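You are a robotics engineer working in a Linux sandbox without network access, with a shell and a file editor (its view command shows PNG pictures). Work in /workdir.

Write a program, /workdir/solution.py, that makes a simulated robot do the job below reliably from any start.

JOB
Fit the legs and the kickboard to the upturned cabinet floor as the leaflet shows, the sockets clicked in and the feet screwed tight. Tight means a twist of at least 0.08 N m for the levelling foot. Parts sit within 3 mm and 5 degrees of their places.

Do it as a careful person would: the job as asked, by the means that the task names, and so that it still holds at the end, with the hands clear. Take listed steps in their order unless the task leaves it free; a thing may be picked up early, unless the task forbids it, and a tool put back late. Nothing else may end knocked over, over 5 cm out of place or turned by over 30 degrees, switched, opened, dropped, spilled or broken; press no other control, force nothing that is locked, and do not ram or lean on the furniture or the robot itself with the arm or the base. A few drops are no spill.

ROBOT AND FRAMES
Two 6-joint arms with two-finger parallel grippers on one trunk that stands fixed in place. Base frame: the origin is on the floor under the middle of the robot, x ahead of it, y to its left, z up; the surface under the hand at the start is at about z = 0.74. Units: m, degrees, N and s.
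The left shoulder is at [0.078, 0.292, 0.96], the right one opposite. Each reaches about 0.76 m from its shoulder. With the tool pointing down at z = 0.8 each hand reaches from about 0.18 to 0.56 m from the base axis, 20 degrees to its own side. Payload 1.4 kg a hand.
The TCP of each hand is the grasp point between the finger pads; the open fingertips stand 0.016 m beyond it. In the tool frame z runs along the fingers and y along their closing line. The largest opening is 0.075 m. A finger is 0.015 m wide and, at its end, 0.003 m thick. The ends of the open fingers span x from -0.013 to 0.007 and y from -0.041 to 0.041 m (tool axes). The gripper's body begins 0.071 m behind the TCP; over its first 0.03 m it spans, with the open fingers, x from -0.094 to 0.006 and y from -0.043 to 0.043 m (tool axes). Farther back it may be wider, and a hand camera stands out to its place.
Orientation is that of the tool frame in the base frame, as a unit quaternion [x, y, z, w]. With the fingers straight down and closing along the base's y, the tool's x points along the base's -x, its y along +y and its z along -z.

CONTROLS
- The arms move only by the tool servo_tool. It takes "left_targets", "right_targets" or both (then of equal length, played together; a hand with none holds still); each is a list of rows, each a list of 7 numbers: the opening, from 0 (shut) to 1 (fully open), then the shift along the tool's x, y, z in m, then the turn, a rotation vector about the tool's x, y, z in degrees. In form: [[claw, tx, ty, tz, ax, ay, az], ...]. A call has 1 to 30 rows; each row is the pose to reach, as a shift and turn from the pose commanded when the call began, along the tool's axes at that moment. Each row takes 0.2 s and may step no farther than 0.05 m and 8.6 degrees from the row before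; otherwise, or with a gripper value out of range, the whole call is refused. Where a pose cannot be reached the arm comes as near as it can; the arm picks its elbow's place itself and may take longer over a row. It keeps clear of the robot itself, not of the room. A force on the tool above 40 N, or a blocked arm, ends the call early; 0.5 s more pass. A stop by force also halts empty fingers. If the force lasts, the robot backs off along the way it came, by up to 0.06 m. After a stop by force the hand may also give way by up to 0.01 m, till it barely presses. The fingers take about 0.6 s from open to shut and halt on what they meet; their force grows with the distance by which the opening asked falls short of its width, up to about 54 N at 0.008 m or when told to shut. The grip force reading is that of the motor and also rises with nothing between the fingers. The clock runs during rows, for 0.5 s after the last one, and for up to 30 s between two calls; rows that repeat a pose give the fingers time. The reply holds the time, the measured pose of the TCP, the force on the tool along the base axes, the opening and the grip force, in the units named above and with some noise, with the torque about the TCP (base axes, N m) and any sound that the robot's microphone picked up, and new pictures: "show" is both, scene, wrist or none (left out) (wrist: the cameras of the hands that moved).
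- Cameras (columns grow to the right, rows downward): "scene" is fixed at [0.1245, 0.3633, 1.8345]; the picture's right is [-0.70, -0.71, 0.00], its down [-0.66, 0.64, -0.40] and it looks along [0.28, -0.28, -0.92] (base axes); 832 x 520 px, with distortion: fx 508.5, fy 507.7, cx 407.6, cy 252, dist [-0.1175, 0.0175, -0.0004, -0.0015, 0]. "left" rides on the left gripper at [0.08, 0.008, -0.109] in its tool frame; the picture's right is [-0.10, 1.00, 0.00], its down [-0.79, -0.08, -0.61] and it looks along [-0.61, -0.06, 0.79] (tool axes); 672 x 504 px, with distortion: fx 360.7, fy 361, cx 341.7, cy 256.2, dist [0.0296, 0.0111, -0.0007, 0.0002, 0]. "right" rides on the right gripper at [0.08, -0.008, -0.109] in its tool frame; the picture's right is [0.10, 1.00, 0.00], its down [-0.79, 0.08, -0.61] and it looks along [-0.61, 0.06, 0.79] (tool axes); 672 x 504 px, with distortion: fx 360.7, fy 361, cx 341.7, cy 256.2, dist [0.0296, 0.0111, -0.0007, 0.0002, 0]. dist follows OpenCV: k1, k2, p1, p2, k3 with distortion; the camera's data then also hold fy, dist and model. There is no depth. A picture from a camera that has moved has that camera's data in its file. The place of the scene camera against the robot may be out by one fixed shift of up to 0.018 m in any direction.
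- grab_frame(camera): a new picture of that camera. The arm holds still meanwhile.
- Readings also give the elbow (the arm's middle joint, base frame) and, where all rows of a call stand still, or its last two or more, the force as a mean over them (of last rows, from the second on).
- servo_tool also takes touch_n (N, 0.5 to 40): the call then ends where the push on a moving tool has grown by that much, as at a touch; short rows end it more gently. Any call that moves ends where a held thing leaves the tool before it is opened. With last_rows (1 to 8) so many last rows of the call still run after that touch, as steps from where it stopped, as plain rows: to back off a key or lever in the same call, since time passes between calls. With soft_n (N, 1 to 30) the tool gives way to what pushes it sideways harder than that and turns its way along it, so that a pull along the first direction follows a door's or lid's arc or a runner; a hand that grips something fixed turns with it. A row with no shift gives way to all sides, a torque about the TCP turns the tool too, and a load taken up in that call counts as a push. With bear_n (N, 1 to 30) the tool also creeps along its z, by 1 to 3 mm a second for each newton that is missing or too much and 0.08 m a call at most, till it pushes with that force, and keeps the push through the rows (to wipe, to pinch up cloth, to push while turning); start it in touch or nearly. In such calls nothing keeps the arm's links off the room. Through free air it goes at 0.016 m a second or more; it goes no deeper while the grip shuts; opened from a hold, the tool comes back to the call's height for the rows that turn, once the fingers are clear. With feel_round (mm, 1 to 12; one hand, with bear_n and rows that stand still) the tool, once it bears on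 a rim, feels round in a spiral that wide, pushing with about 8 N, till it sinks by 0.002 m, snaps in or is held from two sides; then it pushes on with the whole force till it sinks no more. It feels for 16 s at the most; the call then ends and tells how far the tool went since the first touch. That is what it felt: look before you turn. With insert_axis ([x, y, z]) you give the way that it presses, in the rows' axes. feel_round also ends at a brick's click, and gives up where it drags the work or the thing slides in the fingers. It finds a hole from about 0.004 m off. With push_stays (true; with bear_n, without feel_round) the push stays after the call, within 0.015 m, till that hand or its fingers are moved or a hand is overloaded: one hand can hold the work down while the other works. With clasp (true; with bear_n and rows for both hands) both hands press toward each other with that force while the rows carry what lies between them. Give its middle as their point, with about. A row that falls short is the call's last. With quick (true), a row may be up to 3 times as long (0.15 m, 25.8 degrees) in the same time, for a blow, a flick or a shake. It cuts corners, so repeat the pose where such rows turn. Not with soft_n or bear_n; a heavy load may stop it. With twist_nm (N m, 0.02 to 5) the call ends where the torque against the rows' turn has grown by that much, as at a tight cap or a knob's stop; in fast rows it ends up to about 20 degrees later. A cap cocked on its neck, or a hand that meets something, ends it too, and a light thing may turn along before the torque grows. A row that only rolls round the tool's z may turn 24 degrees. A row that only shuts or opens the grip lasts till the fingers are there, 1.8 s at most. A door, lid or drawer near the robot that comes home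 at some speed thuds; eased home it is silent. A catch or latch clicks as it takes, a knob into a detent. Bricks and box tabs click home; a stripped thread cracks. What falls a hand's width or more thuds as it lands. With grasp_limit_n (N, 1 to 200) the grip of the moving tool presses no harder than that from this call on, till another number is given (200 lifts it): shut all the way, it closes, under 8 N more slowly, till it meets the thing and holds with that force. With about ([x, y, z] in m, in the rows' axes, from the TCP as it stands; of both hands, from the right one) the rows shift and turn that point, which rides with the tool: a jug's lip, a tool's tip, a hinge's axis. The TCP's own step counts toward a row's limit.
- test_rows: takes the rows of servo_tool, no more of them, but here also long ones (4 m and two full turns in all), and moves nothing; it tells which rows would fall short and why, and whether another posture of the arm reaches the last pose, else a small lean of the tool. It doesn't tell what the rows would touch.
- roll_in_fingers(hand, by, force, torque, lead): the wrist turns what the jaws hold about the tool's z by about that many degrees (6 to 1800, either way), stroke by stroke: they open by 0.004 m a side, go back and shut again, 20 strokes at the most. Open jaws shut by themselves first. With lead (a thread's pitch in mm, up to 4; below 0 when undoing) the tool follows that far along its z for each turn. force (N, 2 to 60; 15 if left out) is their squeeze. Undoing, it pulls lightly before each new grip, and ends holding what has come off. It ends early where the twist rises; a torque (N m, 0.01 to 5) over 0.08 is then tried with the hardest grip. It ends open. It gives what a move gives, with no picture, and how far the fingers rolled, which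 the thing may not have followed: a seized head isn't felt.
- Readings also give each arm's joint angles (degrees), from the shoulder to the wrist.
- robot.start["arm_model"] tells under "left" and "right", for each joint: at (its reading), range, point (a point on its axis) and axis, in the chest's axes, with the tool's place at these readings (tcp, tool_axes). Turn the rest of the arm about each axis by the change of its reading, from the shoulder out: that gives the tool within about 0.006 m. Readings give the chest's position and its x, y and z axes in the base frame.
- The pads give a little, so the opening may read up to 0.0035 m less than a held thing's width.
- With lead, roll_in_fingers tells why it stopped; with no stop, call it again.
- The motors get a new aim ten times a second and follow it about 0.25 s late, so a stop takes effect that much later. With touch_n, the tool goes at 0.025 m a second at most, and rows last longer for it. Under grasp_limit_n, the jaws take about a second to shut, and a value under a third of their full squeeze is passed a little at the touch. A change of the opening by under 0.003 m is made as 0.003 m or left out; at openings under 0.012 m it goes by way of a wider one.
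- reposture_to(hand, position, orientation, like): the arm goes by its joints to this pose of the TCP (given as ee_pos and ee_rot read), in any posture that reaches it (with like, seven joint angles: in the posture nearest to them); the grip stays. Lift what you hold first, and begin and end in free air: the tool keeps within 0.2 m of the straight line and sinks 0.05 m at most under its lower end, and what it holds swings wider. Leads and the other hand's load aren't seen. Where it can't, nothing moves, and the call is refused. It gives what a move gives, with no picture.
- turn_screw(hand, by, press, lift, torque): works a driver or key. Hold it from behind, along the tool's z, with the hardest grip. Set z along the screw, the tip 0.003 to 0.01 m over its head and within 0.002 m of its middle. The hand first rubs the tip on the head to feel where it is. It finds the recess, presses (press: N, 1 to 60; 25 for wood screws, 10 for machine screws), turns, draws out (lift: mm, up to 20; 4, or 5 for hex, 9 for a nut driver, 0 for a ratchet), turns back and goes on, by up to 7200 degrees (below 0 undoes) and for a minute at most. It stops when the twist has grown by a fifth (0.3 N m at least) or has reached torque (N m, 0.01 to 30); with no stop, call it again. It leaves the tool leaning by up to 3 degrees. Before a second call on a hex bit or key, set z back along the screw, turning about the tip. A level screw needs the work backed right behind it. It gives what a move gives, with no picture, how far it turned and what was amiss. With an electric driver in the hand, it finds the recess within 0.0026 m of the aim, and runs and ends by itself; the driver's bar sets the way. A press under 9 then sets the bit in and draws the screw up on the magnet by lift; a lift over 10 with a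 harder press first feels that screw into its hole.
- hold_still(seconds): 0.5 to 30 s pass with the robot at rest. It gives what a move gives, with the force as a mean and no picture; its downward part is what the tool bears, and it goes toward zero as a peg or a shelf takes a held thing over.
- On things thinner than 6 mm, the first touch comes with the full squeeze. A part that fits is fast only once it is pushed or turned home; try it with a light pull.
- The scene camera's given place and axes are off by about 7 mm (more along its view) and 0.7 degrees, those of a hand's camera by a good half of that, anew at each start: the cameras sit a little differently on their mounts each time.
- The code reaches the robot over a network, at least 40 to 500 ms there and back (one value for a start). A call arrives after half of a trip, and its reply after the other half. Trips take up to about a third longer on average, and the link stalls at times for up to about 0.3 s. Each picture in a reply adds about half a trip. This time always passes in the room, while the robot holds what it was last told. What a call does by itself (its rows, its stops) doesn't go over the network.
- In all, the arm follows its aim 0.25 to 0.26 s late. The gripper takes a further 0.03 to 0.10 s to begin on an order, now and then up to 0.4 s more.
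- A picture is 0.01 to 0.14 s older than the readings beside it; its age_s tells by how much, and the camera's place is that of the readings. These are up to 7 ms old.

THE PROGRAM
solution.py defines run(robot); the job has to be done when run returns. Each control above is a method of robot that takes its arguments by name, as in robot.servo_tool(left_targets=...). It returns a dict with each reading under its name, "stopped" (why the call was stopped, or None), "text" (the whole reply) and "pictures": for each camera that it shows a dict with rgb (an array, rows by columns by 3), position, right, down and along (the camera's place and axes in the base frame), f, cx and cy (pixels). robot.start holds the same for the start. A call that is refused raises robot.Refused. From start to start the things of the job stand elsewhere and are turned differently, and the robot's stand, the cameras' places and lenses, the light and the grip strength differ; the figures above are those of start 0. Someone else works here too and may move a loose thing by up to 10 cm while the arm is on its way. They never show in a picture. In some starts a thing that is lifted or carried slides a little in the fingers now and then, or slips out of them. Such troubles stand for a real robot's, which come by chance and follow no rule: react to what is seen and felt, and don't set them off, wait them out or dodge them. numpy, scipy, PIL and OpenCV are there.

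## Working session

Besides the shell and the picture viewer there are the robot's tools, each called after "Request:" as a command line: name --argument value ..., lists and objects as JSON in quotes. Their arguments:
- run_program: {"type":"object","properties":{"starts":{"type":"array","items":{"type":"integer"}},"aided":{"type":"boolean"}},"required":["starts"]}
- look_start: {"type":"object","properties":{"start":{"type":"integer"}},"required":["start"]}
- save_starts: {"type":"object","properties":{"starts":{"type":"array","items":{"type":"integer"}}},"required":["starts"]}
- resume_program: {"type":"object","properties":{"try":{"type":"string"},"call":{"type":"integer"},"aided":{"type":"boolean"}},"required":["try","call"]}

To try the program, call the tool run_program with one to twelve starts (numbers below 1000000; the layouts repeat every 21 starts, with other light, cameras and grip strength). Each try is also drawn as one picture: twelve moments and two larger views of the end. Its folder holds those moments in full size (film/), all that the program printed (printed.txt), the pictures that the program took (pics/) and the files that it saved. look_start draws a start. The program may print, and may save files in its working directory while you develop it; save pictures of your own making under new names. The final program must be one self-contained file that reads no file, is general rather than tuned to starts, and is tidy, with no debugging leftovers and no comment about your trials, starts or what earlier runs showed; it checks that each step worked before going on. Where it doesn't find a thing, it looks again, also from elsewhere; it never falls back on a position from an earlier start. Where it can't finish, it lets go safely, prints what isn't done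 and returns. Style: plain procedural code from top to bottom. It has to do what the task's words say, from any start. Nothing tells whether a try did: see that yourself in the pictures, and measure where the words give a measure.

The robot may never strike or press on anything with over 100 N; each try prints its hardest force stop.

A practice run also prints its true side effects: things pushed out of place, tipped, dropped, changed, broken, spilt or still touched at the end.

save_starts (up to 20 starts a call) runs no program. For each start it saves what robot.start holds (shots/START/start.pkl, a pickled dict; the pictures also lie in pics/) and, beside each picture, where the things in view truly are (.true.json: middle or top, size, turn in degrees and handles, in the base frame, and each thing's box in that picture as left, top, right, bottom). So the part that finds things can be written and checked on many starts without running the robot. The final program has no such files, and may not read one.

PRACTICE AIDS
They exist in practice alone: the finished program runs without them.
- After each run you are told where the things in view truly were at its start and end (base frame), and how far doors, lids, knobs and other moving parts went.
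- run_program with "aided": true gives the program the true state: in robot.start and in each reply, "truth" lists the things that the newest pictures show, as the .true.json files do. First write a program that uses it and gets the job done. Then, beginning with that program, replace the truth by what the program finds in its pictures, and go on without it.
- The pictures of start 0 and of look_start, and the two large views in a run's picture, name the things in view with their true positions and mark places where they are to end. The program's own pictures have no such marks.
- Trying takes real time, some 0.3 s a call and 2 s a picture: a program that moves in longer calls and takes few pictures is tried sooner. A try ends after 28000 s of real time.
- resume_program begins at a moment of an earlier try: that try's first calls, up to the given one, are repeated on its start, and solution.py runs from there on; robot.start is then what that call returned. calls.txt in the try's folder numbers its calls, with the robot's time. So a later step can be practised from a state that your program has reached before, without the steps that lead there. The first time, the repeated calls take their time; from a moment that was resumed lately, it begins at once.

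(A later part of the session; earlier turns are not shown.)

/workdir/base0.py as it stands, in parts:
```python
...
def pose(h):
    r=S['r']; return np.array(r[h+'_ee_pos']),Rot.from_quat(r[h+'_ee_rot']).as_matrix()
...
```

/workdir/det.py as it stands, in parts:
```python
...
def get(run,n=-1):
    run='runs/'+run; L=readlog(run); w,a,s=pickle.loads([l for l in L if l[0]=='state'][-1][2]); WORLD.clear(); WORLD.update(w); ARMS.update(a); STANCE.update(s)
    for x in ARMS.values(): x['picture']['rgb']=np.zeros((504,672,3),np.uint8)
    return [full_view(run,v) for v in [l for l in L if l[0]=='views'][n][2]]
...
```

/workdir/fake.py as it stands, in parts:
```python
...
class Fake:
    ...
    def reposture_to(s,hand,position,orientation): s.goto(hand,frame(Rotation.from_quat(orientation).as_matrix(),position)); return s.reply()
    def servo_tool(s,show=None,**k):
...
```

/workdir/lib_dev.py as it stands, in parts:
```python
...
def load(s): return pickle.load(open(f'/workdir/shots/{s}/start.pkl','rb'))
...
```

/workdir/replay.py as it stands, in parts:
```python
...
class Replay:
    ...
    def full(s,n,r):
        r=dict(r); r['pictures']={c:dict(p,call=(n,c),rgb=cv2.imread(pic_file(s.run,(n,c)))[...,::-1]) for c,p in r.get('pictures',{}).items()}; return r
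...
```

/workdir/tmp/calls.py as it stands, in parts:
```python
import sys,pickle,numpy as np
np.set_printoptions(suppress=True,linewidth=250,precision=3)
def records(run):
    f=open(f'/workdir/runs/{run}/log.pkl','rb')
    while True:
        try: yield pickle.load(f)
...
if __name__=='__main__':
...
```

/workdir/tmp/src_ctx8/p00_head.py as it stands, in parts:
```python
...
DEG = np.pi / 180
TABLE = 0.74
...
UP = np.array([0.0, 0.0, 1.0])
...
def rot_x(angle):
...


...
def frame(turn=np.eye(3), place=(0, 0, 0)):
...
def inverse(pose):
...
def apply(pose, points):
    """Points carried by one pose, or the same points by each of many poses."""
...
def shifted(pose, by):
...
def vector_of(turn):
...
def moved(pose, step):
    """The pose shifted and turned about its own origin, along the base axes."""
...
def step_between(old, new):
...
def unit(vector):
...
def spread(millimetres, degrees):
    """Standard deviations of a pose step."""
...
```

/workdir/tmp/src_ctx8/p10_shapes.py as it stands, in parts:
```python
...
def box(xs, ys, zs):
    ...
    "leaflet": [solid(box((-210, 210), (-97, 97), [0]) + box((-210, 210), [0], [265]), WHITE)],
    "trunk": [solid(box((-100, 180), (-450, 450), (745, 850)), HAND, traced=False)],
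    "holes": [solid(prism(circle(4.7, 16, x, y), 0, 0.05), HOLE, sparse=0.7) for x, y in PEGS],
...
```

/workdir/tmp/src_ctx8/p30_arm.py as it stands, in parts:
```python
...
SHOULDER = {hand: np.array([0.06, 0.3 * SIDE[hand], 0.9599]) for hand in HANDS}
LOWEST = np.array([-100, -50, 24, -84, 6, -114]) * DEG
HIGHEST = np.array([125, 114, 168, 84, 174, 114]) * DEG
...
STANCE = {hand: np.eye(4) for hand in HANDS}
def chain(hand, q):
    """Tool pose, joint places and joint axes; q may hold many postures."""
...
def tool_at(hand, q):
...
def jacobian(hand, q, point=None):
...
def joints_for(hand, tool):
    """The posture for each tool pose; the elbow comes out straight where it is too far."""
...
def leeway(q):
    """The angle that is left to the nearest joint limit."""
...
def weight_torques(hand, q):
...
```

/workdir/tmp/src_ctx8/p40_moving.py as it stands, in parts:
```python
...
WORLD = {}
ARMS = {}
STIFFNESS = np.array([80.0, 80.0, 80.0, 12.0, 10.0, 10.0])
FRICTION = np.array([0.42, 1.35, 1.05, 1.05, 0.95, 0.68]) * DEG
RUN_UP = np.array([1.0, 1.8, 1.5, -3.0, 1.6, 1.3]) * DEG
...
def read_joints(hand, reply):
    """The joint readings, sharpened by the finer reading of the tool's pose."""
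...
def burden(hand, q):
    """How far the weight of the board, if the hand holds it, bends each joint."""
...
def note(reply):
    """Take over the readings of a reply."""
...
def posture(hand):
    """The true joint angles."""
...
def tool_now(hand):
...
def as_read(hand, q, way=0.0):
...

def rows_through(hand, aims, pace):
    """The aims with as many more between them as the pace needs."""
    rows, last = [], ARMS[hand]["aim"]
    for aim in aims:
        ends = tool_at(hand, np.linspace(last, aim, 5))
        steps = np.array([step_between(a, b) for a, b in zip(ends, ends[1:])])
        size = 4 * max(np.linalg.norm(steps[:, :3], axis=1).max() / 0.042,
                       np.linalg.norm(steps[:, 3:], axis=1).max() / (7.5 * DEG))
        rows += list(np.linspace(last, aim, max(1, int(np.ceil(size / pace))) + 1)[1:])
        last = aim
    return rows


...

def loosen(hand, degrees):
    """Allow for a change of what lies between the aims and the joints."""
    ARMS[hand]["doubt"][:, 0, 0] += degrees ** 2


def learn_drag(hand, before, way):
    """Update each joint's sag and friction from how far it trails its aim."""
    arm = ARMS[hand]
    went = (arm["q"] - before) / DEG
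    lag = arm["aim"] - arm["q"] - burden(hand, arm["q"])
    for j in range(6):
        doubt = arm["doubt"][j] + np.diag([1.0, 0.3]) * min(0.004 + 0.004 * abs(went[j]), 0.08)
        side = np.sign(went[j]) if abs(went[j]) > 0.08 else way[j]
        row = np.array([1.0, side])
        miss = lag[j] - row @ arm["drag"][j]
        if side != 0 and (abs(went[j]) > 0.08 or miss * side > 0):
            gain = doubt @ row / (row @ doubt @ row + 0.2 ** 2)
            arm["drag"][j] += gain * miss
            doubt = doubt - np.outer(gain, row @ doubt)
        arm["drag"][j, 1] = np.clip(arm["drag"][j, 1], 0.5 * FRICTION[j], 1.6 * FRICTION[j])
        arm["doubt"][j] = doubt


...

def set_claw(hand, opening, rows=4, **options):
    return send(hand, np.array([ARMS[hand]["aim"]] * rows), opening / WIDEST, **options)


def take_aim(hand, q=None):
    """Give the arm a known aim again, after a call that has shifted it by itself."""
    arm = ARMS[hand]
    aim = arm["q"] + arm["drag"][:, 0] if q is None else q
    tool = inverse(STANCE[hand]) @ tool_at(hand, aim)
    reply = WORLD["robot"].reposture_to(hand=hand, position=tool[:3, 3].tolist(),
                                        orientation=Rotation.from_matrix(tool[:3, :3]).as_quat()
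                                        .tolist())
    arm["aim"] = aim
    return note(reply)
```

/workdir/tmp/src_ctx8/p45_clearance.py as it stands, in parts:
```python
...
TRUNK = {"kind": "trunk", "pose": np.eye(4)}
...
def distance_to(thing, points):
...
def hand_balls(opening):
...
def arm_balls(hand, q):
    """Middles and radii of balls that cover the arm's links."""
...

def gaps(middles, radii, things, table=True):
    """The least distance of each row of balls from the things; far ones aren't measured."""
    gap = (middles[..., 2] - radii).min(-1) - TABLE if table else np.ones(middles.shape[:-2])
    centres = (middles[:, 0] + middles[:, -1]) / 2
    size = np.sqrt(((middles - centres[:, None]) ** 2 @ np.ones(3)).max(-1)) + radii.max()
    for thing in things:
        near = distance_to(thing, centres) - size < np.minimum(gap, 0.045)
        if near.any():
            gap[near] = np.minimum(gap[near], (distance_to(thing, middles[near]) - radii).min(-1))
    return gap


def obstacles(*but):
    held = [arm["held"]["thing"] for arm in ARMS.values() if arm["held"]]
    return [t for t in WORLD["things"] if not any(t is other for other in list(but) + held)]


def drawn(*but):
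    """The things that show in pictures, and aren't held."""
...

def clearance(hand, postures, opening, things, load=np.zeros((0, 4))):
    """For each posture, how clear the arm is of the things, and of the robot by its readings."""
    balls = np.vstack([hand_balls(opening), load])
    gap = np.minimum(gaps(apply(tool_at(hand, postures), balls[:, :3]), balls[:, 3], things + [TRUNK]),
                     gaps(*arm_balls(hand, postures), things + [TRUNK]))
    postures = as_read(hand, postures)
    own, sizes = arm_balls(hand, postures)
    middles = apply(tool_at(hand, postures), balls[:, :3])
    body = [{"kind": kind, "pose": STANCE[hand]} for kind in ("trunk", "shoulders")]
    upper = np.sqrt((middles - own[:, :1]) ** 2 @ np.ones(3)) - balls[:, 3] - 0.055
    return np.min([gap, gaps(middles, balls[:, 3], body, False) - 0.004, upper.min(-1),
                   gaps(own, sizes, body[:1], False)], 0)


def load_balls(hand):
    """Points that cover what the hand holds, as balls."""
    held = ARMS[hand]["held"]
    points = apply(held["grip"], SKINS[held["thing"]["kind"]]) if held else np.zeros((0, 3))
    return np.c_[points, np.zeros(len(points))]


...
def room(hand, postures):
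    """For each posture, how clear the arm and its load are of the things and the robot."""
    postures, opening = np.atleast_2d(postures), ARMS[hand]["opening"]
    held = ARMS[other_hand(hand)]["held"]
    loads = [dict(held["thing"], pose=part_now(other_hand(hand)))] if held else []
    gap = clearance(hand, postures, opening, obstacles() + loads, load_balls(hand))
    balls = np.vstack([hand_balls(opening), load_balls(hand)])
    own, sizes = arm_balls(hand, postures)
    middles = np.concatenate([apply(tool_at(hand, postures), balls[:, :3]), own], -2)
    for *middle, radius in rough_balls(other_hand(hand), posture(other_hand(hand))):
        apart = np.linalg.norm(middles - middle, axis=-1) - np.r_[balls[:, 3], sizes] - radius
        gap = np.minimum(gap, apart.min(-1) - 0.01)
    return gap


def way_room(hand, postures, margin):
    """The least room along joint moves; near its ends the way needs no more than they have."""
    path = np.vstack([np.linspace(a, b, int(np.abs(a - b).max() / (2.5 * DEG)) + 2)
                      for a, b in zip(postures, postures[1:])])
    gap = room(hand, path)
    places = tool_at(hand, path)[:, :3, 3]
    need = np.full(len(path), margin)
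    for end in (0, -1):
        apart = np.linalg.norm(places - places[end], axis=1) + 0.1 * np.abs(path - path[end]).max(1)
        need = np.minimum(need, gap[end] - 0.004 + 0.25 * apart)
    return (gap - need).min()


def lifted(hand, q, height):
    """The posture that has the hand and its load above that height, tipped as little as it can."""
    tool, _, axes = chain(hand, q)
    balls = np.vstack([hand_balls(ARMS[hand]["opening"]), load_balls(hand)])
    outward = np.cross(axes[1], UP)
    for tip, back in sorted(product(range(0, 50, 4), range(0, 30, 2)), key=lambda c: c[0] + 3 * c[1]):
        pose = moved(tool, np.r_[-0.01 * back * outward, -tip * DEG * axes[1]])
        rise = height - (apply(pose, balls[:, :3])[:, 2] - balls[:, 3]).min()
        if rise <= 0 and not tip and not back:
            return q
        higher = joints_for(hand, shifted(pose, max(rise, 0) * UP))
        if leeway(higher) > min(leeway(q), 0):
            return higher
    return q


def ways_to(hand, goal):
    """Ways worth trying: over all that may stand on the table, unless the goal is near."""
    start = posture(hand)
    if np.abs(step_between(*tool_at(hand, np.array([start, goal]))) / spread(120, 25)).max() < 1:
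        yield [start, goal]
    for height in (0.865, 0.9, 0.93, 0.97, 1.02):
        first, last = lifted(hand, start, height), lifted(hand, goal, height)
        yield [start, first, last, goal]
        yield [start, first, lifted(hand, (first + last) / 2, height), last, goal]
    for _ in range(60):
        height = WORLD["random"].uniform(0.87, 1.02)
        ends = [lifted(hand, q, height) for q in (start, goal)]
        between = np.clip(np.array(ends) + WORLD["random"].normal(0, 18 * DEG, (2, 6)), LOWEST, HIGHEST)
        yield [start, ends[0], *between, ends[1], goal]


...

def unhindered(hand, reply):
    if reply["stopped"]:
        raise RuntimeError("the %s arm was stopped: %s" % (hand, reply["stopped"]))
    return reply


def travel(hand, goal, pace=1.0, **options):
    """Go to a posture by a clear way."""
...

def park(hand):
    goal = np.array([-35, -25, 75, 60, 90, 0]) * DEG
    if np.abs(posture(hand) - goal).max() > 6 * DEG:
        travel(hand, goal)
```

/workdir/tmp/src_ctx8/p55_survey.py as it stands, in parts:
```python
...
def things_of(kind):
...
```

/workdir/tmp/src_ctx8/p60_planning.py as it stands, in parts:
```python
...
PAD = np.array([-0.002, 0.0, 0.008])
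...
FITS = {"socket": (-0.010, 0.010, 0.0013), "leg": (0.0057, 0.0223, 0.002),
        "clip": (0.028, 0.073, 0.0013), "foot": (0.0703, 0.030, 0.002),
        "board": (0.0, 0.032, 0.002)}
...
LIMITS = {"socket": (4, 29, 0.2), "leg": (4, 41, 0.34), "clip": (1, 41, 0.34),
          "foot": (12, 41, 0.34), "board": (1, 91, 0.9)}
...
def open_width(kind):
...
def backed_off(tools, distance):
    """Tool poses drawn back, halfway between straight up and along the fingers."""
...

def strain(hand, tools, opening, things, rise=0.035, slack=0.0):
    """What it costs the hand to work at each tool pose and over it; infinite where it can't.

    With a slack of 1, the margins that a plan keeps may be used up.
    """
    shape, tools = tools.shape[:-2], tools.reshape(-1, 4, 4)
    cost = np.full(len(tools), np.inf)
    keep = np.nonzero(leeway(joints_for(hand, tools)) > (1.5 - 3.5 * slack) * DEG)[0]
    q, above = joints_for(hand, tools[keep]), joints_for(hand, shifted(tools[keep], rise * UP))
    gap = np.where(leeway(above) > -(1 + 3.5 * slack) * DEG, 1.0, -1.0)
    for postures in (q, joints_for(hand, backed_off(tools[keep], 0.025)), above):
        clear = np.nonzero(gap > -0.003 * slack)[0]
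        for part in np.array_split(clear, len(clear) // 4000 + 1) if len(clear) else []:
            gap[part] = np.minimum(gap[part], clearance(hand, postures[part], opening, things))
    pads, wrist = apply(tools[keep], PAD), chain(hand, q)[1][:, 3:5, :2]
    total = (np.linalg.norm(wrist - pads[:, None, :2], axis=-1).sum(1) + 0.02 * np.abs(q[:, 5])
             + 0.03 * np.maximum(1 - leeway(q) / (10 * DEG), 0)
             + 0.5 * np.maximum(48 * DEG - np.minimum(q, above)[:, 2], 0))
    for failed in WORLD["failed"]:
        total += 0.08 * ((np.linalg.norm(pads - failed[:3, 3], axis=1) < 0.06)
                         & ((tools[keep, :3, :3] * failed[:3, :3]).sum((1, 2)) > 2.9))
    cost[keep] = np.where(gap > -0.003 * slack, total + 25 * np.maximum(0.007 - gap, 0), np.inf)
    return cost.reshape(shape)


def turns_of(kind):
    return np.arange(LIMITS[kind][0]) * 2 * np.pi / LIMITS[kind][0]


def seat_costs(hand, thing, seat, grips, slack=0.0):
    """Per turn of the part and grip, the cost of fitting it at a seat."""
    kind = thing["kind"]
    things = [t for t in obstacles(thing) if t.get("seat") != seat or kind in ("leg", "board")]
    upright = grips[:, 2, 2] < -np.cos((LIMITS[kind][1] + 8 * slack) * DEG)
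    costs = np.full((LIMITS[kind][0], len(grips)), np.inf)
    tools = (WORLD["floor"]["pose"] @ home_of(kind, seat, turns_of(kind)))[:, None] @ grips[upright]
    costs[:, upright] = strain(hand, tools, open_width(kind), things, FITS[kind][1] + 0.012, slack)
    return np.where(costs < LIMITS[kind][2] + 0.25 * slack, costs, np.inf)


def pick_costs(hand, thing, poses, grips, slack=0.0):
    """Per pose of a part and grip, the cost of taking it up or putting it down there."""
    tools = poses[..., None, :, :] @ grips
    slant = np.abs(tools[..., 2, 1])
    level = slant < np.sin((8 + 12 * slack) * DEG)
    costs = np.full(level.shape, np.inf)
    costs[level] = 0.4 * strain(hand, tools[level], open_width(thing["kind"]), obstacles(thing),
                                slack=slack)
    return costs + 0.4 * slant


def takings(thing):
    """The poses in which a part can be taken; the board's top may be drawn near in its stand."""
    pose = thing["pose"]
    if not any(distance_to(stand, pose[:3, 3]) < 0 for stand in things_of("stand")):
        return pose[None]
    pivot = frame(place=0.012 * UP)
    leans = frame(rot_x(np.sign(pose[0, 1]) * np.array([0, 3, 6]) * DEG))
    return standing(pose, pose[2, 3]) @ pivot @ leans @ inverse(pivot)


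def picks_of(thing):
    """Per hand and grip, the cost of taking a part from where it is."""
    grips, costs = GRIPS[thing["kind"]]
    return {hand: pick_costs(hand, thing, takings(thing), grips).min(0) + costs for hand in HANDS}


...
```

```bash
cd /workdir; cp -r src tmp/src_ctx8; ls runs | tail -8; grep -h "out of reach" runs/031_*/out.txt | cut -c1-330 | head -12; grep -h "TROUBLE" runs/031_*/out.txt | cut -d' ' -f3- | sort | uniq -c | sort -rn; cat tmp/st.py tmp/sm.py; cat fake.py | head -60
```

```text
029_start18
029_start19
029_start20
030_start17
031_start0
031_start12
031_start2
031_start9
306 869s ! servo_tool {'left hand out of reach, approached as far as the arm can': "row 1 (row 1: the arm would meet the robot's body; short by 0.004 m and 0.0 degrees)", 'heard': 'snap'}
101 264s ! servo_tool {'left hand out of reach, approached as far as the arm can': "row 1 (row 1: the arm can't take that pose from this posture; short by 0.0 m and 3.0 degrees)"}
920 2541s ! servo_tool {'left hand out of reach, approached as far as the arm can': 'row 9 (row 9: joint 4 at its end (1 is at the shoulder); short by 0.031 m and 4.0 degrees)'}
921 2544s TROUBLE the left arm was stopped: out of reach
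787 2211s ! servo_tool {'left hand out of reach, approached as far as the arm can': "row 4 (row 4: the arm would meet the robot's body; short by 0.003 m and 0.0 degrees)"}
788 2214s TROUBLE the left arm was stopped: out of reach
821 2340s ! servo_tool {'left hand out of reach, approached as far as the arm can': "row 3 (row 3: the arm would meet the robot's body; short by 0.003 m and 1.0 degrees)"}
822 2343s TROUBLE the left arm was stopped: out of reach
932 2753s ! servo_tool {'left hand out of reach, approached as far as the arm can': "row 4 (row 4: the arm would meet the robot's body; short by 0.005 m and 1.0 degrees)"}
933 2756s TROUBLE the left arm was stopped: out of reach
     19 TROUBLE a leg isn't where it was
      6 TROUBLE a socket isn't where it was
      6 TROUBLE a leg isn't to be found
      6 TROUBLE a foot isn't to be found
      4 TROUBLE the left arm was stopped: out of reach
      4 TROUBLE a foot isn't where it was
      2 TROUBLE no hand can take a foot to its place
      2 TROUBLE a clip isn't where it was
      1 TROUBLE the right arm was stopped: stopped in row 6 (right hand): the held thing left the tool; the commanded pose is now the measured one
      1 TROUBLE the foot doesn't go into its place
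      1 TROUBLE the cabinet floor isn't where it was
import sys; sys.path.insert(0,'/workdir'); sys.path.insert(0,'/workdir/tmp')
import dev as D
from dev import *
from calls import records
for _n in ('dbg','dbg_fit','dbg_arm','dbg_part','dbg_truth','dbg_plan','dbg_state','dbg_views','dbg_world'): setattr(D,_n,lambda *a:None)
def state(run,n):
    for l in records(run):
        if l[0]=='state' and l[1]==n:
            w,a,st=pickle.loads(l[2]); WORLD.clear(); WORLD.update(w,views=[]); ARMS.update(a); STANCE.update(st)
            for x in ARMS.values(): x['picture']['rgb']=np.zeros((504,672,3),np.uint8)
            return
    raise KeyError
import sys,re,glob
# sm.py RUNPATTERN : one line a step
for d in sorted(sum([glob.glob('/workdir/runs/'+p) for p in sys.argv[1:]],[]),key=lambda s:(s.split('start')[0],int(s.split('start')[1]))):
    print('==',d.split('/')[-1]); seg=[]; segs=[]
    for l in open(d+'/out.txt'):
        if ' STATE' in l: segs.append(seg); seg=[]
        seg.append(l)
    segs.append(seg)
    for s in segs[1:]:
        t=''.join(s); n=s[0].split()[0]; o=[]
        m=re.search(r'PLAN (\w+) \[(.*?)\] tilt (\d+) (\w+) seat (\w+) slant (\d+) pad \[(.*?)\]',t)
        if m: o.append('%s(%s)%s %s>%s s%s p%s'%(m[1],','.join(x.rstrip('.') for x in m[2].split()[:2]),'' if int(m[3])<10 else 't'+m[3],m[4][0],m[5][0],m[6],m[7].split()[-1].rstrip('.')))
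        m=re.search(r'STROKE (\w+) (\d+) (\S+)',t)
        if m: o.append('screw %s n%s p%s strokes %d h %s'%(m[1][0],m[2],m[3],t.count(' turned '),','.join('%.0f'%float(x) for x in re.findall(r'foot height (\S+)',t))))
        for k in ('at grasp','hover','landed','pushed','sliding'):
            if ' '+k+' ' in t: o.append('%s%d'%(k.split()[-1][:3],t.count(' '+k+' ')))
        if 'snap' in t: o.append('snap')
        o+=['!'+x[:50] for x in re.findall(r"'heard': '((?!snap).*?)'",t)]
        o+=['!stop:'+x[:28] for x in re.findall(r"'stopped': .stopped in row \d+ \(\w+ hand\): (?!the twist|the torque)(.*?);",t)]
        o+=['TROUBLE '+x[:50] for x in re.findall(r'TROUBLE (.*)',t)]
        if 'Traceback' in t: o.append('CRASH '+t[t.index('Traceback'):][-200:])
        o+=re.findall(r'cpu \d+ s',t)
        print(n,s[0].split()[1],*o)
"""Kinematic stand-in for the robot, for logic tests: python3 fake.py START [START..] runs solution.py"""
import sys, os, runpy, pickle, numpy as np, cv2
sys.path.insert(0,'/workdir')
import dev as D
from dev import *
from lib_dev import load, truth
KINDS={'cabinet leg':'leg','leg socket':'socket','levelling foot':'foot','plinth clip':'clip','cabinet floor':'floor','green kickboard':'board'}
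NAMES={v:k for k,v in KINDS.items()}
def things_of(s):
    out=[]
    for t in truth(s):
        k=KINDS[t['name']]; T=frame(rot_z(t['yaw']*DEG),[*t['centre'][:2],t['foot_top_z'][0]])
        if k=='floor': T[2,3]=.756
        if k=='board': T=T@frame(place=(0,.0045,0))
        if k=='clip': T=T@frame(place=(0,-.0115,0))
        out.append({'kind':k,'pose':T})
    return out
class Refused(Exception): pass
class Fake:
    Refused=Refused
    def __init__(s,n):
        s.r0=load(n); s.things=things_of(n); s.rng=np.random.default_rng(n); s.clock=0.; s.turned={}; s.heard=None
        s.q={h:read_joints(h,s.r0) for h in HANDS}; s.cmd={h:tool_at(h,s.q[h]) for h in HANDS}
        s.off={h:s.rng.normal(0,1.*DEG,6) for h in HANDS}; s.open={h:.075 for h in HANDS}; s.held={h:None for h in HANDS}
        s.X={h:inverse(s.cmd[h])@picture_pose(s.r0['pictures'][h]) for h in HANDS}; s.way={h:np.zeros(6) for h in HANDS}
        s.start=s.reply(['scene','left','right'])
    def true(s,h): return tool_at(h,s.q[h]+s.off[h]+joint_error(h,s.q[h],s.way[h],ERRORS))
    def pic(s,c):
        p=dict(s.r0['pictures'][c]); p['dist']=np.zeros(5); own=[]
        if c=='scene': T=picture_pose(p)
        else:
            R=tool_at(c,s.q[c])@s.X[c]; T=s.true(c)@s.X[c]; p.update(position=R[:3,3],right=R[:3,0],down=R[:3,1],along=R[:3,2]); own=hand_things(s.true(c),s.open[c])
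        H,W=p['rgb'].shape[:2]; v=make_view(p,T,1); im=np.zeros((2*H,2*W,3),np.uint8); im[:]=COLOURS[TOP]*190
        fl=[t for t in s.things if t['kind']=='floor'][0]; items=[]
        for t in floor_things(fl['pose'])+[t for t in s.things if t is not fl]+own:
            for pc in SHAPES.get(t['kind'],[]):
                P=apply(inverse(T)@t['pose'],pc['points'])
                if P[:,2].max()<.02: continue
                if P[:,2].min()<.02:
                    E=apply(inverse(T)@t['pose'],pc['edges']); E=E[(E[:,0,2]-.02)*(E[:,1,2]-.02)<0]
                    P=np.vstack([P[P[:,2]>=.02],E[:,0]+(E[:,1]-E[:,0])*((.02-E[:,0,2])/(E[:,1,2]-E[:,0,2]))[:,None]])
                d=np.linalg.norm(apply(t['pose'],pc['middle'])-T[:3,3])
                if t['kind'] in('floor','holes'): d={RIM:30,WHITE:20,HOLE:10}[pc['material']]
                if t['kind']=='board' and pc['material']==BLACK: d=np.linalg.norm(apply(t['pose'],(0,0,.057))-T[:3,3])+(1e-4 if apply(inverse(t['pose']),T[:3,3])[1]>0 else -1e-4)
                items.append((d,to_pixels(v,P[:,:2]/P[:,2:]),pc['material']))
        for d,U,m in sorted(items,key=lambda a:-a[0]):
            cv2.fillConvexPoly(im,cv2.convexHull(np.round(np.clip(U*2+.5,-2e4,2e4)*16).astype(np.int32)),(COLOURS[m]*190).tolist(),8,4)
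        p['rgb']=cv2.GaussianBlur(cv2.resize(im,(W,H),interpolation=cv2.INTER_AREA),(0,0),.7); return p
    def reply(s,cams=()):
        r={'stopped':None,'text':'','clock':s.clock,'pictures':{c:s.pic(c) for c in cams}}
        if s.heard: r['heard']=s.heard; s.heard=None
        for h in HANDS:
            T=tool_at(h,s.q[h]); r.update({h+'_ee_pos':T[:3,3].round(4),h+'_ee_rot':Rotation.from_matrix(T[:3,:3]).as_quat().round(3),h+'_joint angles':np.insert(s.q[h]/DEG,2,0).round(1),h+'_opening':s.open[h],h+'_grasp_force':50. if s.held[h] else 0.,h+'_wrist_force':[0,0,0],h+'_mean force':[0,0,0],h+'_wrist_torque':[0,0,0]})
        r['truth']=[{'name':NAMES[t['kind']],'centre':apply(t['pose'],{'clip':(0,.0115,0),'board':(0,-.0045,0)}.get(t['kind'],(0,0,0))).round(3).tolist(),'foot_top_z':[round(t['pose'][2,3],3),0],'yaw':round(yaw_of(t['pose'])/DEG),'tilt':round(tilt_of(t['pose'])/DEG)} for t in s.things if t['kind'] in NAMES]
        return r
    def grab_frame(s,camera): return {'pictures':{camera:s.pic(camera)}}
    def hold_still(s,seconds): s.clock+=seconds; return s.reply()
    def goto(s,h,T):
        c=joints_for(h,T); s.cmd[h]=T
        if np.abs(tool_at(h,c)-T).max()>1e-4 or leeway(c)<-6.5*DEG: print('FAKE out of reach',h,c/DEG)
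```

```bash
cd /workdir; cat > tmp/ed1.py <<'EOF'
import re
def sub(path, old, new, count=1):
    s=open(path).read()
    assert s.count(old)>=1, (path, old[:60])
    assert count!=1 or s.count(old)==1, ('many', path, old[:60])
    open(path,'w').write(s.replace(old,new))
def between(path, a, b, new):
    s=open(path).read(); i=s.index(a); j=s.index(b,i+1) if b else len(s)
    open(path,'w').write(s[:i]+new+s[j:])
EOF
cat > tmp/e.py <<'EOF'
from ed1 import *
p='/workdir/src/p40_moving.py'
between(p,'def rows_through','def loosen','''def row_lengths(hand, postures):
    """The length of each step between postures, in rows at full speed."""
    tools = tool_at(hand, postures)
    steps = step_between(tools[:-1], tools[1:])
    return np.maximum(np.linalg.norm(steps[:, :3], axis=1) / 0.042,
                      np.linalg.norm(steps[:, 3:], axis=1) / (7.5 * DEG))


def rows_through(hand, aims):
    """The aims with as many more between them as the robot needs."""
    rows = []
    for last, aim in zip([ARMS[hand]["aim"]] + aims, aims):
        size = 4 * row_lengths(hand, np.linspace(last, aim, 5)).max()
        rows += list(np.linspace(last, aim, int(size / 1.1) + 2)[1:])
    return rows


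def paced(hand, path, paces):
    """Postures, one a row, along a path; they keep under its paces, start gently and end gently."""
    along = np.r_[0, np.cumsum(row_lengths(hand, path) + 1e-9)]
    limits = np.ones(len(path)) * paces
    limits[[0, -1]] = np.minimum(limits[[0, -1]], 0.15)
    speeds = np.sqrt((limits ** 2 + 0.4 * np.abs(along[:, None] - along)).min(1))
    times = np.r_[0, np.cumsum(2 * np.diff(along) / (speeds[1:] + speeds[:-1]))]
    ticks = np.linspace(0, times[-1], int(times[-1]) + 2)[1:]
    return np.column_stack([np.interp(ticks, times, angles) for angles in path.T])


def send(hand, aims, claw=None, **options):
    """Play joint aims, one a row. After a stop the robot aims at where the arm stands."""
    arm = ARMS[hand]
    arm["claw"] = arm["claw"] if claw is None else float(np.clip(claw, 0, 1))
    aims = np.clip(aims, LOWEST - np.array([3, 3, 6, 3, 3, 3]) * DEG, HIGHEST + 3 * DEG)
    while len(aims):
        steps = inverse(tool_at(hand, arm["aim"])) @ tool_at(hand, aims[:30])
        turns = vector_of(steps[:, :3, :3]) / DEG
        count = np.cumprod(np.linalg.norm(turns, axis=1) < 90).sum()
        rows = np.c_[np.full(len(steps), arm["claw"]), steps[:, :3, 3], turns][:count]
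        extra = {key: value for key, value in options.items() if key != "show" or count == len(aims)}
        reply = WORLD["robot"].servo_tool(**{hand + "_targets": rows.tolist()}, **extra)
        arm["aim"], aims = aims[count - 1], aims[count:]
        if reply["stopped"]:
            arm["aim"] = read_joints(hand, reply)
            loosen(hand, 1.0)
            return note(reply)
        note(reply)
        if any(key.startswith(hand + " hand out of reach") for key in reply):
            far = row_lengths(hand, np.array([arm["q"], arm["aim"]]))[0] > 0.75
            reply = dict(take_aim(hand), stopped="out of reach" if far else None, pictures={})
            if far:
                return reply
            aims = np.array(rows_through(hand, list(aims)))
    return reply


''')
between(p,'def learn_drag','def set_claw','''def friction_share(hand, q):
    """The friction in the second joint grows with its load."""
    return np.where(np.arange(6) == 1, 0.3 + 0.085 * np.abs(weight_torques(hand, q)), 1.0)


def learn_drag(hand, before, sides):
    """Update the sag and friction of the joints that were just driven to these sides."""
    arm = ARMS[hand]
    went = (arm["q"] - before) * sides / DEG
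    lag = arm["aim"] - arm["q"] - burden(hand, arm["q"])
    for j in np.nonzero(sides)[0]:
        doubt = arm["doubt"][j] + np.diag([0.04, 0.005])
        row = np.array([1.0, sides[j] * friction_share(hand, arm["q"])[j]])
        miss = lag[j] - row @ arm["drag"][j]
        if went[j] > 0.35 or miss * sides[j] > 0:
            gain = doubt @ row / (row @ doubt @ row + 0.3 ** 2)
            arm["drag"][j] += gain * miss
            doubt = doubt - np.outer(gain, row @ doubt)
        arm["drag"][j, 1] = np.clip(arm["drag"][j, 1], 0.5 * FRICTION[j], 1.6 * FRICTION[j])
        arm["doubt"][j] = doubt


def follow(hand, postures, claw=None, load=0.0, rest=1, **options):
    """Move through true postures, one a row, leading each joint by its friction.

    load holds joint torques to add; rest is the number of rows for which the last one is kept.
    """
    arm = ARMS[hand]
    last, way, aims = posture(hand), np.zeros(6), []
    for q in np.atleast_2d(postures):
        moves = np.abs(q - last) > 0.1 * DEG
        way = np.where(moves, np.sign(q - last), way)
        side = np.where(way != 0, way, arm["way"])
        friction = arm["drag"][:, 1] * friction_share(hand, q) * (side + way) / 2
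        aims.append(as_read(hand, q, side) + arm["drag"][:, 0] + friction + load / STIFFNESS
                    + burden(hand, q))
        last = np.where(moves, q, last)
    return send(hand, np.array(rows_through(hand, aims) + aims[-1:] * rest), claw, **options)


def sweep(hand, postures, pace, **options):
    """Move smoothly through postures."""
    return follow(hand, paced(hand, filled([posture(hand), *postures]), pace), **options)


def filled(postures):
    """The postures with more between them, in small steps."""
    return np.vstack([np.linspace(a, b, int(np.abs(a - b).max() / (2 * DEG)) + 2)
                      for a, b in zip(postures, postures[1:])])


def glide(hand, goal, pace=0.3, **options):
    """Move the tool along the straight way to a pose."""
    start = tool_now(hand)
    poses = [moved(start, part * step_between(start, goal)) for part in np.linspace(0, 1, 7)[1:]]
    return sweep(hand, joints_for(hand, np.array(poses)), pace, **options)


def run_in(hand, q, joints=1.0, **options):
    """Come down to a posture with a run-up for the joints; from rest they would jump."""
    start = q - joints * RUN_UP
    unhindered(hand, sweep(hand, [start], 0.25))
    before = ARMS[hand]["q"]
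    reply = unhindered(hand, follow(hand, np.linspace(start, q, 6)[1:], rest=2, **options))
    if q[2] > 34 * DEG:
        learn_drag(hand, before, np.sign(joints * RUN_UP))
    return reply


def trim(hand, point, miss, **options):
    """Make up for a level miss of a point by the wrist alone, which stops more exactly."""
    q = posture(hand)
    q[3:5] -= np.linalg.solve(jacobian(hand, q, point)[:2, 3:5], miss[:2])
    return run_in(hand, q, np.array([0, 0, 0, 0.6, 1, 0]), **options)


def relax(hand, **options):
    """Stop pushing."""
    return follow(hand, posture(hand), **options)


''')
between(p,'def take_aim',None,'''def take_aim(hand):
    """Give the arm a known aim again, after the robot has cut a move short."""
    arm = ARMS[hand]
    aim = arm["q"] + arm["drag"][:, 0] + burden(hand, arm["q"])
    tool = inverse(STANCE[hand]) @ tool_at(hand, aim)
    turn = Rotation.from_matrix(tool[:3, :3]).as_quat()
    reply = WORLD["robot"].reposture_to(hand=hand, position=tool[:3, 3].tolist(),
                                        orientation=turn.tolist())
    arm["aim"] = aim
    return note(reply)


''')
EOF
cd tmp && python3 e.py; cd ..; grep -n "follow(\|glide(\|travel(\|straight(\|free=" src/*.py | grep -v "^src/p40"
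```

```text
src/p45_clearance.py:214:def travel(hand, goal, pace=1.0, **options):
src/p45_clearance.py:219:    reply = follow(hand, way, pace, **options)
src/p45_clearance.py:226:        travel(hand, goal)
src/p50_calibration.py:220:        view = hand_view(hand, travel(hand, todo.pop(near), rest=2, show="wrist"))
src/p55_survey.py:50:        views.append(hand_view(hand, travel(hand, todo.pop(near), claw=1.0, rest=2, show="wrist")))
src/p65_handling.py:50:    reply = travel(hand, joints_for(hand, backed_off(planned @ lean @ grip, 0.05)),
src/p65_handling.py:59:    unhindered(hand, glide(hand, backed_off(tool, 0.02), 0.3, rest=0))
src/p65_handling.py:72:    unhindered(hand, glide(hand, raised(hand, 0.045 if kind == "board" else 0.035), 0.25))
src/p65_handling.py:135:    view = hand_view(hand, travel(hand, showing_place(hand, near), rest=2, show="wrist"))
src/p65_handling.py:146:    reply = follow(hand, postures, 1.0, load=load, free=False, rest=2, **options)
src/p65_handling.py:157:    follow(hand, posture(hand), free=False)
src/p65_handling.py:161:    return hand_view(hand, unhindered(hand, glide(hand, goal, 0.4, rest=2, show="wrist")))
src/p65_handling.py:186:    travel(hand, joints_for(hand, tool_for(hand, over(pose, 0.025))), 0.6)
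src/p70_fitting.py:54:        travel(hand, joints_for(hand, waiting), 0.6, rest=0)
src/p70_fitting.py:93:        follow(hand, posture(hand) + (0, 0.7 * DEG, 0, 0, 0, 0), free=False)
src/p70_fitting.py:113:        view = hand_view(hand, follow(hand, posture(hand), free=False, show="wrist"))
src/p70_fitting.py:144:        unhindered(hand, glide(hand, raised(hand, max(rise, 0.005)), 0.2))
src/p70_fitting.py:196:    follow(hand, joints_for(hand, goal), free=False, rest=3)
src/p70_fitting.py:199:    follow(hand, posture(hand), free=False)
src/p70_fitting.py:214:    reply = travel(hand, joints_for(hand, above), claw=1.0, rest=2, show="wrist")
src/p70_fitting.py:219:        reply = follow(hand, joints_for(hand, tools[reached::-1]), rest=2, show="wrist")
src/p70_fitting.py:223:        reply = follow(hand, joints_for(hand, over(tools, -sink)), free=False, rest=2, twist_nm=0.15)
src/p70_fitting.py:231:            unhindered(hand, glide(hand, raised(hand, 0.03), 0.4))
src/p80_board.py:62:    travel(hand, joints_for(hand, tool_for(hand, pose)), 0.4)
src/p80_board.py:65:    travel(other_hand(hand), lookout, rest=2)
src/p90_run.py:60:        glide(hand, raised(hand, 0.02), 0.3)
src/p90_run.py:65:            glide(hand, shifted(tool_now(hand), (TABLE - lowest) * UP), 0.2, free=False, touch_n=4)
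src/p90_run.py:75:            glide(hand, raised(hand, 0.04), 0.3)
```

```bash
cd /workdir; cat > tmp/e.py <<'EOF'
from ed1 import *
p='/workdir/src/p40_moving.py'
sub(p,'int(size / 1.1) + 2','int(size) + 2')
p='/workdir/src/p45_clearance.py'
between(p,'def gaps','def obstacles','''def gaps(middles, radii, things, table=True):
    """The least distance of each row of balls from the things; far ones aren't measured.

    The distance from a thing counts only in part where it has a "care" of more than 1.
    """
    gap = (middles[..., 2] - radii).min(-1) - TABLE if table else np.ones(middles.shape[:-2])
    centres = (middles[:, 0] + middles[:, -1]) / 2
    size = np.sqrt(((middles - centres[:, None]) ** 2 @ np.ones(3)).max(-1)) + radii.max()
    for thing in things:
        care = thing.get("care", 1)
        near = distance_to(thing, centres) - size < np.minimum(gap * care, 0.06)
        if near.any():
            gap[near] = np.minimum(gap[near],
                                   (distance_to(thing, middles[near]) - radii).min(-1) / care)
    return gap


''')
between(p,'def clearance','def load_balls','''def clearance(hand, postures, opening, things, load=np.zeros((0, 4))):
    """For each posture, how clear the arm is of the things, and of the robot by its readings."""
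    balls, things = np.vstack([hand_balls(opening), load]), things + [TRUNK]
    gap = np.minimum(gaps(apply(tool_at(hand, postures), balls[:, :3]), balls[:, 3], things),
                     gaps(*arm_balls(hand, postures), things))
    postures = as_read(hand, postures)
    own, sizes = arm_balls(hand, postures)
    middles = apply(tool_at(hand, postures), balls[:, :3])
    body = [{"kind": kind, "pose": STANCE[hand]} for kind in ("trunk", "shoulders")]
    upper = np.sqrt((middles - own[:, :1]) ** 2 @ np.ones(3)) - balls[:, 3] - 0.055
    return gap, np.min([gaps(middles, balls[:, 3], body, False) - 0.004, upper.min(-1),
                        gaps(own, sizes, body[:1], False)], 0)


''')
sub(p,'''    gap = clearance(hand, postures, opening, obstacles() + loads, load_balls(hand))
''','''    gap = np.minimum(*clearance(hand, postures, opening, obstacles() + loads, load_balls(hand)))
''')
between(p,'def way_room','def lifted','''def way_room(hand, postures):
    """What room a way has to spare; near its ends it needs no more than they have."""
    path = filled(postures)
    gap = room(hand, path)
    places = tool_at(hand, path)[:, :3, 3]
    wanted, needed = 0.03, 0.012
    for end in (0, -1):
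        apart = np.linalg.norm(places - places[end], axis=1) + 0.1 * np.abs(path - path[end]).max(1)
        wanted = np.minimum(wanted, gap[end] - 0.003 + 0.25 * apart)
        needed = np.minimum(needed, gap[end] - 0.006 + 0.06 * apart)
    return (gap - wanted).min() if (gap > needed).all() else -np.inf


''')
between(p,'def ways_to','def unhindered','''def way_out(hand, q, height):
    """The clearest way from a posture up to a height: at once, or drawn back first."""
    tool = tool_at(hand, q)
    inward = unit((SHOULDER[hand] - tool[:3, 3]) * (1, 1, 0))
    shifts = np.array([0 * UP, 0.03 * UP, -0.05 * tool[:3, 2], 0.03 * unit(UP + inward)])
    best, most = [q], -np.inf
    for back in joints_for(hand, shifted(tool, shifts)):
        if most < 0 and leeway(back) > min(leeway(q), 0) - 2 * DEG:
            way = [q, back, lifted(hand, back, height)]
            best, most = max((best, most), (way, way_room(hand, way)), key=lambda pair: pair[1])
    return best


def ways_to(hand, goal):
    """Ways worth trying: over all that may stand on the table, unless the goal is near."""
    start, ends = posture(hand), []
    if np.abs(step_between(*tool_at(hand, np.array([start, goal]))) / spread(120, 25)).max() < 1:
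        yield [start, goal]
    for height in (0.87, 0.9, 0.93, 0.97, 1.02):
        first, last = way_out(hand, start, height), way_out(hand, goal, height)[::-1]
        ends.append((first, last))
        yield first + last
        yield first + [lifted(hand, (first[-1] + last[0]) / 2, height)] + last
    for first, last in ends * 14:
        between = np.array([first[-1], last[0]]) + WORLD["random"].normal(0, 18 * DEG, (2, 6))
        yield first + list(np.clip(between, LOWEST, HIGHEST)) + last


def plan_way(hand, goal):
    """Postures that lead to the goal, raised as far as the things on the way need it."""
    best, most = None, -np.inf
    for tried, way in enumerate(ways_to(hand, goal)):
        spare = way_room(hand, way)
        if spare > most:
            best, most = way, spare
        if most > -0.0004 * tried:
            break
    return best


''')
between(p,'def travel','def park','''def travel(hand, goal, pace=0.9, **options):
    """Go to a posture by a clear way, the slower the less room it has."""
    way = plan_way(hand, goal)
    if way is None:
        raise RuntimeError("the %s arm has no clear way" % hand)
    path = filled(way)
    paces = np.clip(room(hand, path) / 0.065, 0.2, pace)
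    return unhindered(hand, follow(hand, paced(hand, path, paces), **options))


''')
p='/workdir/src/p10_shapes.py'
sub(p,'box((-100, 180), (-450, 450), (745, 850))','box((-100, 172), (-440, 440), (745, 843))')

p='/workdir/src/p60_planning.py'
between(p,'def strain','def turns_of','''def is_tippy(thing):
    return thing["kind"] in ("leg", "foot", "board", "leaflet") and "seat" not in thing


def strain(hand, tools, opening, things, rise=0.035, slack=0.0, most=np.inf):
    """What it costs the hand to work at each tool pose and over it; infinite where it can't.

    most limits the cost of the posture itself. With a slack of 1, the margins that a plan keeps
    may be used up.
    """
    shape, tools = tools.shape[:-2], tools.reshape(-1, 4, 4)
    things = [dict(thing, care=2.5) if is_tippy(thing) else thing for thing in things]
    cost = np.full(len(tools), np.inf)
    keep = np.nonzero(leeway(joints_for(hand, tools)) > (1.5 - 3.5 * slack) * DEG)[0]
    q, above = joints_for(hand, tools[keep]), joints_for(hand, shifted(tools[keep], rise * UP))
    pads, wrist = apply(tools[keep], PAD), chain(hand, q)[1][:, 3:5, :2]
    total = (np.linalg.norm(wrist - pads[:, None, :2], axis=-1).sum(1) + 0.02 * np.abs(q[:, 5])
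             + 0.03 * np.maximum(1 - leeway(q) / (10 * DEG), 0)
             + 0.5 * np.maximum(48 * DEG - np.minimum(q, above)[:, 2], 0))
    gap = np.where((leeway(above) > -(1 + 3.5 * slack) * DEG) & (total < most), 1.0, -1.0)
    for postures in (q, joints_for(hand, backed_off(tools[keep], 0.025)), above, q - RUN_UP):
        clear = np.nonzero(gap > -0.003 * slack)[0]
        for part in np.array_split(clear, len(clear) // 4000 + 1) if len(clear) else []:
            outer, own = clearance(hand, postures[part], opening, things)
            gap[part] = np.min([gap[part], outer, own / 1.7], 0)
    for failed in WORLD["failed"]:
        total += 0.08 * ((np.linalg.norm(pads - failed[:3, 3], axis=1) < 0.07)
                         & ((tools[keep, :3, :3] * failed[:3, :3]).sum((1, 2)) > 2.9))
    total += 0.45 * np.maximum(1 - gap / 0.008, 0) ** 2
    cost[keep] = np.where(gap > -0.003 * slack, total, np.inf)
    return cost.reshape(shape)


''')
sub(p,'''    costs[:, upright] = strain(hand, tools, open_width(kind), things, FITS[kind][1] + 0.012, slack)
    return np.where(costs < LIMITS[kind][2] + 0.25 * slack, costs, np.inf)
''','''    costs[:, upright] = strain(hand, tools, open_width(kind), things, FITS[kind][1] + 0.012, slack,
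                               LIMITS[kind][2] + 0.25 * slack)
    return costs
''')
sub(p,'''    level = slant < np.sin((8 + 12 * slack) * DEG)
''','''    level = slant < np.sin(np.where(poses[..., None, 2, 2] < 0.9, 36, 8 + 12 * slack) * DEG)
''')
between(p,'def takings','def picks_of','''def takings(thing):
    """The poses in which a part can be taken; the board's top may be drawn near in its stand."""
    pose = thing["pose"]
    if not any(distance_to(stand, pose[:3, 3]) < 0 for stand in things_of("stand")):
        return pose[None]
    leaning = np.arcsin(-pose[0, 2] / abs(pose[0, 1]))
    more = np.clip(6 * DEG - leaning, 0, 7 * DEG) * np.array([0, 0.5, 1])
    pivot = frame(place=0.012 * UP)
    return pose @ pivot @ frame(rot_x(np.sign(pose[0, 1]) * more)) @ inverse(pivot)


''')
EOF
cd tmp && python3 e.py; cd ..; cat tmp/pl.py; cat tmp/w.py; cat dev.py
```

```text
from w import *
for s in map(int,sys.argv[1:]):
    world(s); t0=time.time(); out=''
    for kind in STEPS:
        for k in range(12):
            seats=free_seats(kind); loose=[t for t in things_of(kind) if 'seat' not in t]
            if not seats or not loose: break
            p=plan_move(loose,seats) or clearing_plan(loose,seats)
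            if not p:
                out+=' !!%s%s'%(kind,[(middle_of(t)[:2]/MM).round().tolist() for t in loose])
                for t,x in zip(loose,seats): seat_it(t,x)
                break
            t=p['thing']; T=t['pose']@p['grip']; G=GRIPS[t['kind']]; c=G[1][np.abs(G[0]-p['grip']).sum((1,2)).argmin()]
            out+=' %s%s%s/%.0f%s'%(t['kind'][0],p['hand'][0].upper(),p['seat'] if p['seat'] is not None else '_' if p['pose'][2,2]>.9 else '~',slant(T),'' if not c else '*%.0f'%(100*c))
            if p['seat'] is None: t['pose']=p['pose']
            else: seat_it(t,p['seat'])
            if t['kind']=='board' and p['seat'] is None: out+=str((p['pose'][:2,3]/MM).round())+'%.0f'%(yaw_of(p['pose'])/DEG)
    print(s,'%.0fs'%(time.time()-t0),out,flush=True)
import sys,time; sys.path.insert(0,'/workdir')
from det import *
import dev
dev.dbg=lambda *a:None
def world(s):
    w,a,st=pickle.load(open('/workdir/tmp/world%d.pkl'%s,'rb')); WORLD.clear(); WORLD.update(w); ARMS.update(a); STANCE.update(st)
    for x in ARMS.values(): x['picture']['rgb']=np.zeros((504,672,3),np.uint8)
def seat_it(t,seat): t.update(seat=seat,pose=WORLD['floor']['pose']@home_of(t['kind'],seat))
def slant(T): return np.arccos(-T[2,2])/DEG
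_w=world
def world(s):
    _w(s); WORLD.setdefault('failed',[]); WORLD['known']=True
    WORLD['ground']=ConvexHull(np.vstack([apply(t["pose"], corners(t["kind"])) for t in WORLD["things"]])[:,:2]).equations
import glob as _g, pickle, json, sys
from lib_dev import *
for _f in sorted(_g.glob('/workdir/src/p*.py')): exec(compile(open(_f).read(),_f,'exec'))
np.set_printoptions(suppress=True,linewidth=200,precision=2)
def rep_cam(p):
    U,_,V=np.linalg.svd(np.array([p['right'],p['down'],p['along']]).T); return frame(U@V,p['position'])
def rep_tool(r,h): return frame(Rotation.from_quat(r[h+'_ee_rot']).as_matrix(),r[h+'_ee_pos'])
def draw(view,things,others=(),scale=3,crop=True,size=None,gamma=.7):
    pts,n,c=visible_edges(view,list(things),list(others),2,1.5); U=project(view,pts)
    im=(255*np.clip(view['rgb']*.85,0,1)**gamma).astype(np.uint8)
    if crop:
        m=project(view,apply(things[0]['pose'],np.vstack([p['points'] for p in SHAPES[things[0]['kind']]]))); lo,hi=m.min(0),m.max(0); c=(lo+hi)/2; half=min(max(hi-lo)/2+12,330); scale=(size or 380)/2/half; o=c-half; sz=(size or 380,)*2
    else: o=np.zeros(2); sz=(int(im.shape[1]*scale),int(im.shape[0]*scale))
    im=cv2.warpAffine(im,np.array([[scale,0,-o[0]*scale],[0,scale,-o[1]*scale]]),sz,flags=cv2.INTER_CUBIC)
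    for u in (U-o)*scale: cv2.circle(im,(int(u[0]*16),int(u[1]*16)),10,(255,0,0),-1,cv2.LINE_AA,4)
    return im
def readlog(run):
    f=open(f'/workdir/{run}/log.pkl','rb'); out=[]
    while True:
        try: out.append(pickle.load(f))
        except EOFError: return out
_PM={}
def pic_file(run,call):
    import glob
    if run not in _PM:
        m={}
        for c in ('left','right','scene'):
            fs=sorted(glob.glob(f'/workdir/{run}/pics/*_{c}.png'),key=lambda f:int(f.split('/')[-1].split('_')[0]))
            ns=[0]+[l[1] for l in readlog(run) if l[0]=='call' and c in l[4].get('pictures',{})]
            m.update({(n,c):f for n,f in zip(ns,fs)})
        _PM[run]=m
    return _PM[run][call]
def full_view(run,v):
    return dict(v,rgb=cv2.imread(pic_file(run,v['call'] or (0,v['hand'] or 'scene')))[...,::-1].astype(np.float32)/np.float32(v['white']))
```

```bash
cd /workdir; cat > tmp/e.py <<'EOF'
from ed1 import *
p='/workdir/src/p60_planning.py'
sub(p,'''    leaning = np.arcsin(-pose[0, 2] / abs(pose[0, 1]))
    more = np.clip(6 * DEG - leaning, 0, 7 * DEG) * np.array([0, 0.5, 1])
    pivot = frame(place=0.012 * UP)
    return pose @ pivot @ frame(rot_x(np.sign(pose[0, 1]) * more)) @ inverse(pivot)
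''','''    side, pivot = np.sign(pose[0, 1]), frame(place=0.012 * UP)
    more = np.clip(6 * DEG - side * np.arcsin(pose[2, 1]), 0, 7 * DEG) * np.array([0, 0.5, 1])
    return pose @ pivot @ frame(rot_x(side * more)) @ inverse(pivot)
''')
EOF
cd tmp && python3 e.py; cd ..; for r in runs/031_*; do awk -v r=$r '/PLAN/{n=0; k=1} /fit m/{ if(k){n++; l[n]=$1" "$5" "$6" "$7} } /at grasp|shut/{k=0} /TROUBLE a .* isn.t where/{ if(k||1) print substr(r,10), n, l[n], "|", l[1]}' $r/out.txt; done | head -40; echo; for r in runs/031_*; do grep -A1 "PLAN" $r/out.txt | grep "fit m" | awk '{printf "%s:%s/%s ", substr($5,1,1),$6,$7}'; echo; done
```

```text
start0 1 116 socket 0.17 24 | 116 socket 0.17 24
start0 2 180 socket 0.00 0 | 177 socket 0.98 96
start0 2 219 socket 0.00 0 | 216 socket 0.98 96
start0 2 253 socket 0.00 0 | 250 socket 0.98 91
start0 2 315 leg 0.00 0 | 312 leg 1.00 129
start0 2 375 leg 0.00 0 | 372 leg 1.00 116
start0 2 407 leg 0.00 0 | 404 leg 1.00 117
start0 2 444 leg 0.00 0 | 441 leg 1.00 112
start0 2 501 leg 0.00 0 | 498 leg 1.00 121
start0 2 564 leg 0.00 0 | 561 leg 1.00 128
start0 2 601 leg 0.00 0 | 598 leg 1.00 125
start0 2 780 clip 0.30 23 | 777 clip 0.58 103
start12 2 108 socket 0.00 0 | 105 socket 0.99 143
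start12 2 141 socket 0.00 0 | 138 socket 1.00 140
start12 2 250 leg 0.00 0 | 247 leg 0.95 225
start12 2 285 leg 0.00 0 | 282 leg 0.96 186
start12 2 323 leg 0.84 88 | 320 leg 0.99 153
start12 2 368 leg 0.00 0 | 365 leg 0.94 49
start12 2 459 leg 0.00 0 | 456 leg 0.99 222
start12 2 599 foot 0.00 0 | 596 foot 1.00 96
start12 1 729 foot 0.22 28 | 729 foot 0.22 28
start2 1 185 leg 0.44 111 | 185 leg 0.44 111
start2 2 270 leg 0.00 0 | 267 leg 0.93 63
start2 2 305 leg 0.00 0 | 302 leg 1.00 20
start2 1 342 leg 0.00 0 | 342 leg 0.00 0
start2 2 377 leg 0.00 0 | 374 leg 1.00 66
start2 2 418 leg 0.96 25 | 415 leg 0.69 156
start2 2 727 leg 0.77 58 | 724 leg 0.60 37
start9 2 287 clip 0.53 72 | 284 clip 0.87 176
start9 2 860 foot 0.00 0 | 857 foot 0.90 53
start9 2 895 foot 0.00 0 | 892 foot 1.00 46

s:0.98/145 s:0.99/146 s:0.17/24 s:0.97/145 s:0.98/96 s:0.98/96 s:0.98/91 s:0.99/85 l:1.00/129 l:0.99/236 l:1.00/116 l:1.00/117 l:1.00/112 l:0.98/240 l:1.00/121 l:0.98/248 l:1.00/128 l:1.00/125 l:1.00/125 c:0.81/184 c:0.58/103 
s:0.97/141 s:0.99/149 s:0.99/143 s:1.00/140 s:1.00/141 s:0.96/141 l:0.98/238 l:0.95/225 l:0.99/191 l:0.96/186 l:0.92/192 l:0.99/153 l:0.91/116 l:0.94/49 l:0.98/161 l:0.94/147 l:0.95/183 l:1.00/225 l:0.99/222 l:0.91/209 l:0.98/237 c:0.87/195 c:0.87/227 f:1.00/96 f:1.00/80 f:0.22/28 f:0.96/129 f:0.98/94 f:0.99/139 
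s:1.00/136 s:0.98/141 s:0.99/145 s:0.97/147 s:0.97/158 l:0.95/225 l:0.44/111 l:0.98/226 l:0.98/235 l:0.93/63 l:1.00/20 l:0.00/0 l:1.00/66 l:0.85/63 l:0.86/147 l:0.69/156 l:0.60/37 
s:0.99/146 s:0.97/152 s:0.93/173 s:0.98/146 s:0.99/148 s:0.97/149 l:0.98/242 l:0.98/187 l:0.98/248 l:0.94/231 l:0.92/234 c:0.87/176 c:0.89/246 c:0.84/179 f:0.99/144 f:1.00/118 f:0.94/134 f:1.00/130 f:0.93/42 f:1.00/28 f:0.90/53 f:1.00/46 f:0.89/40 
```

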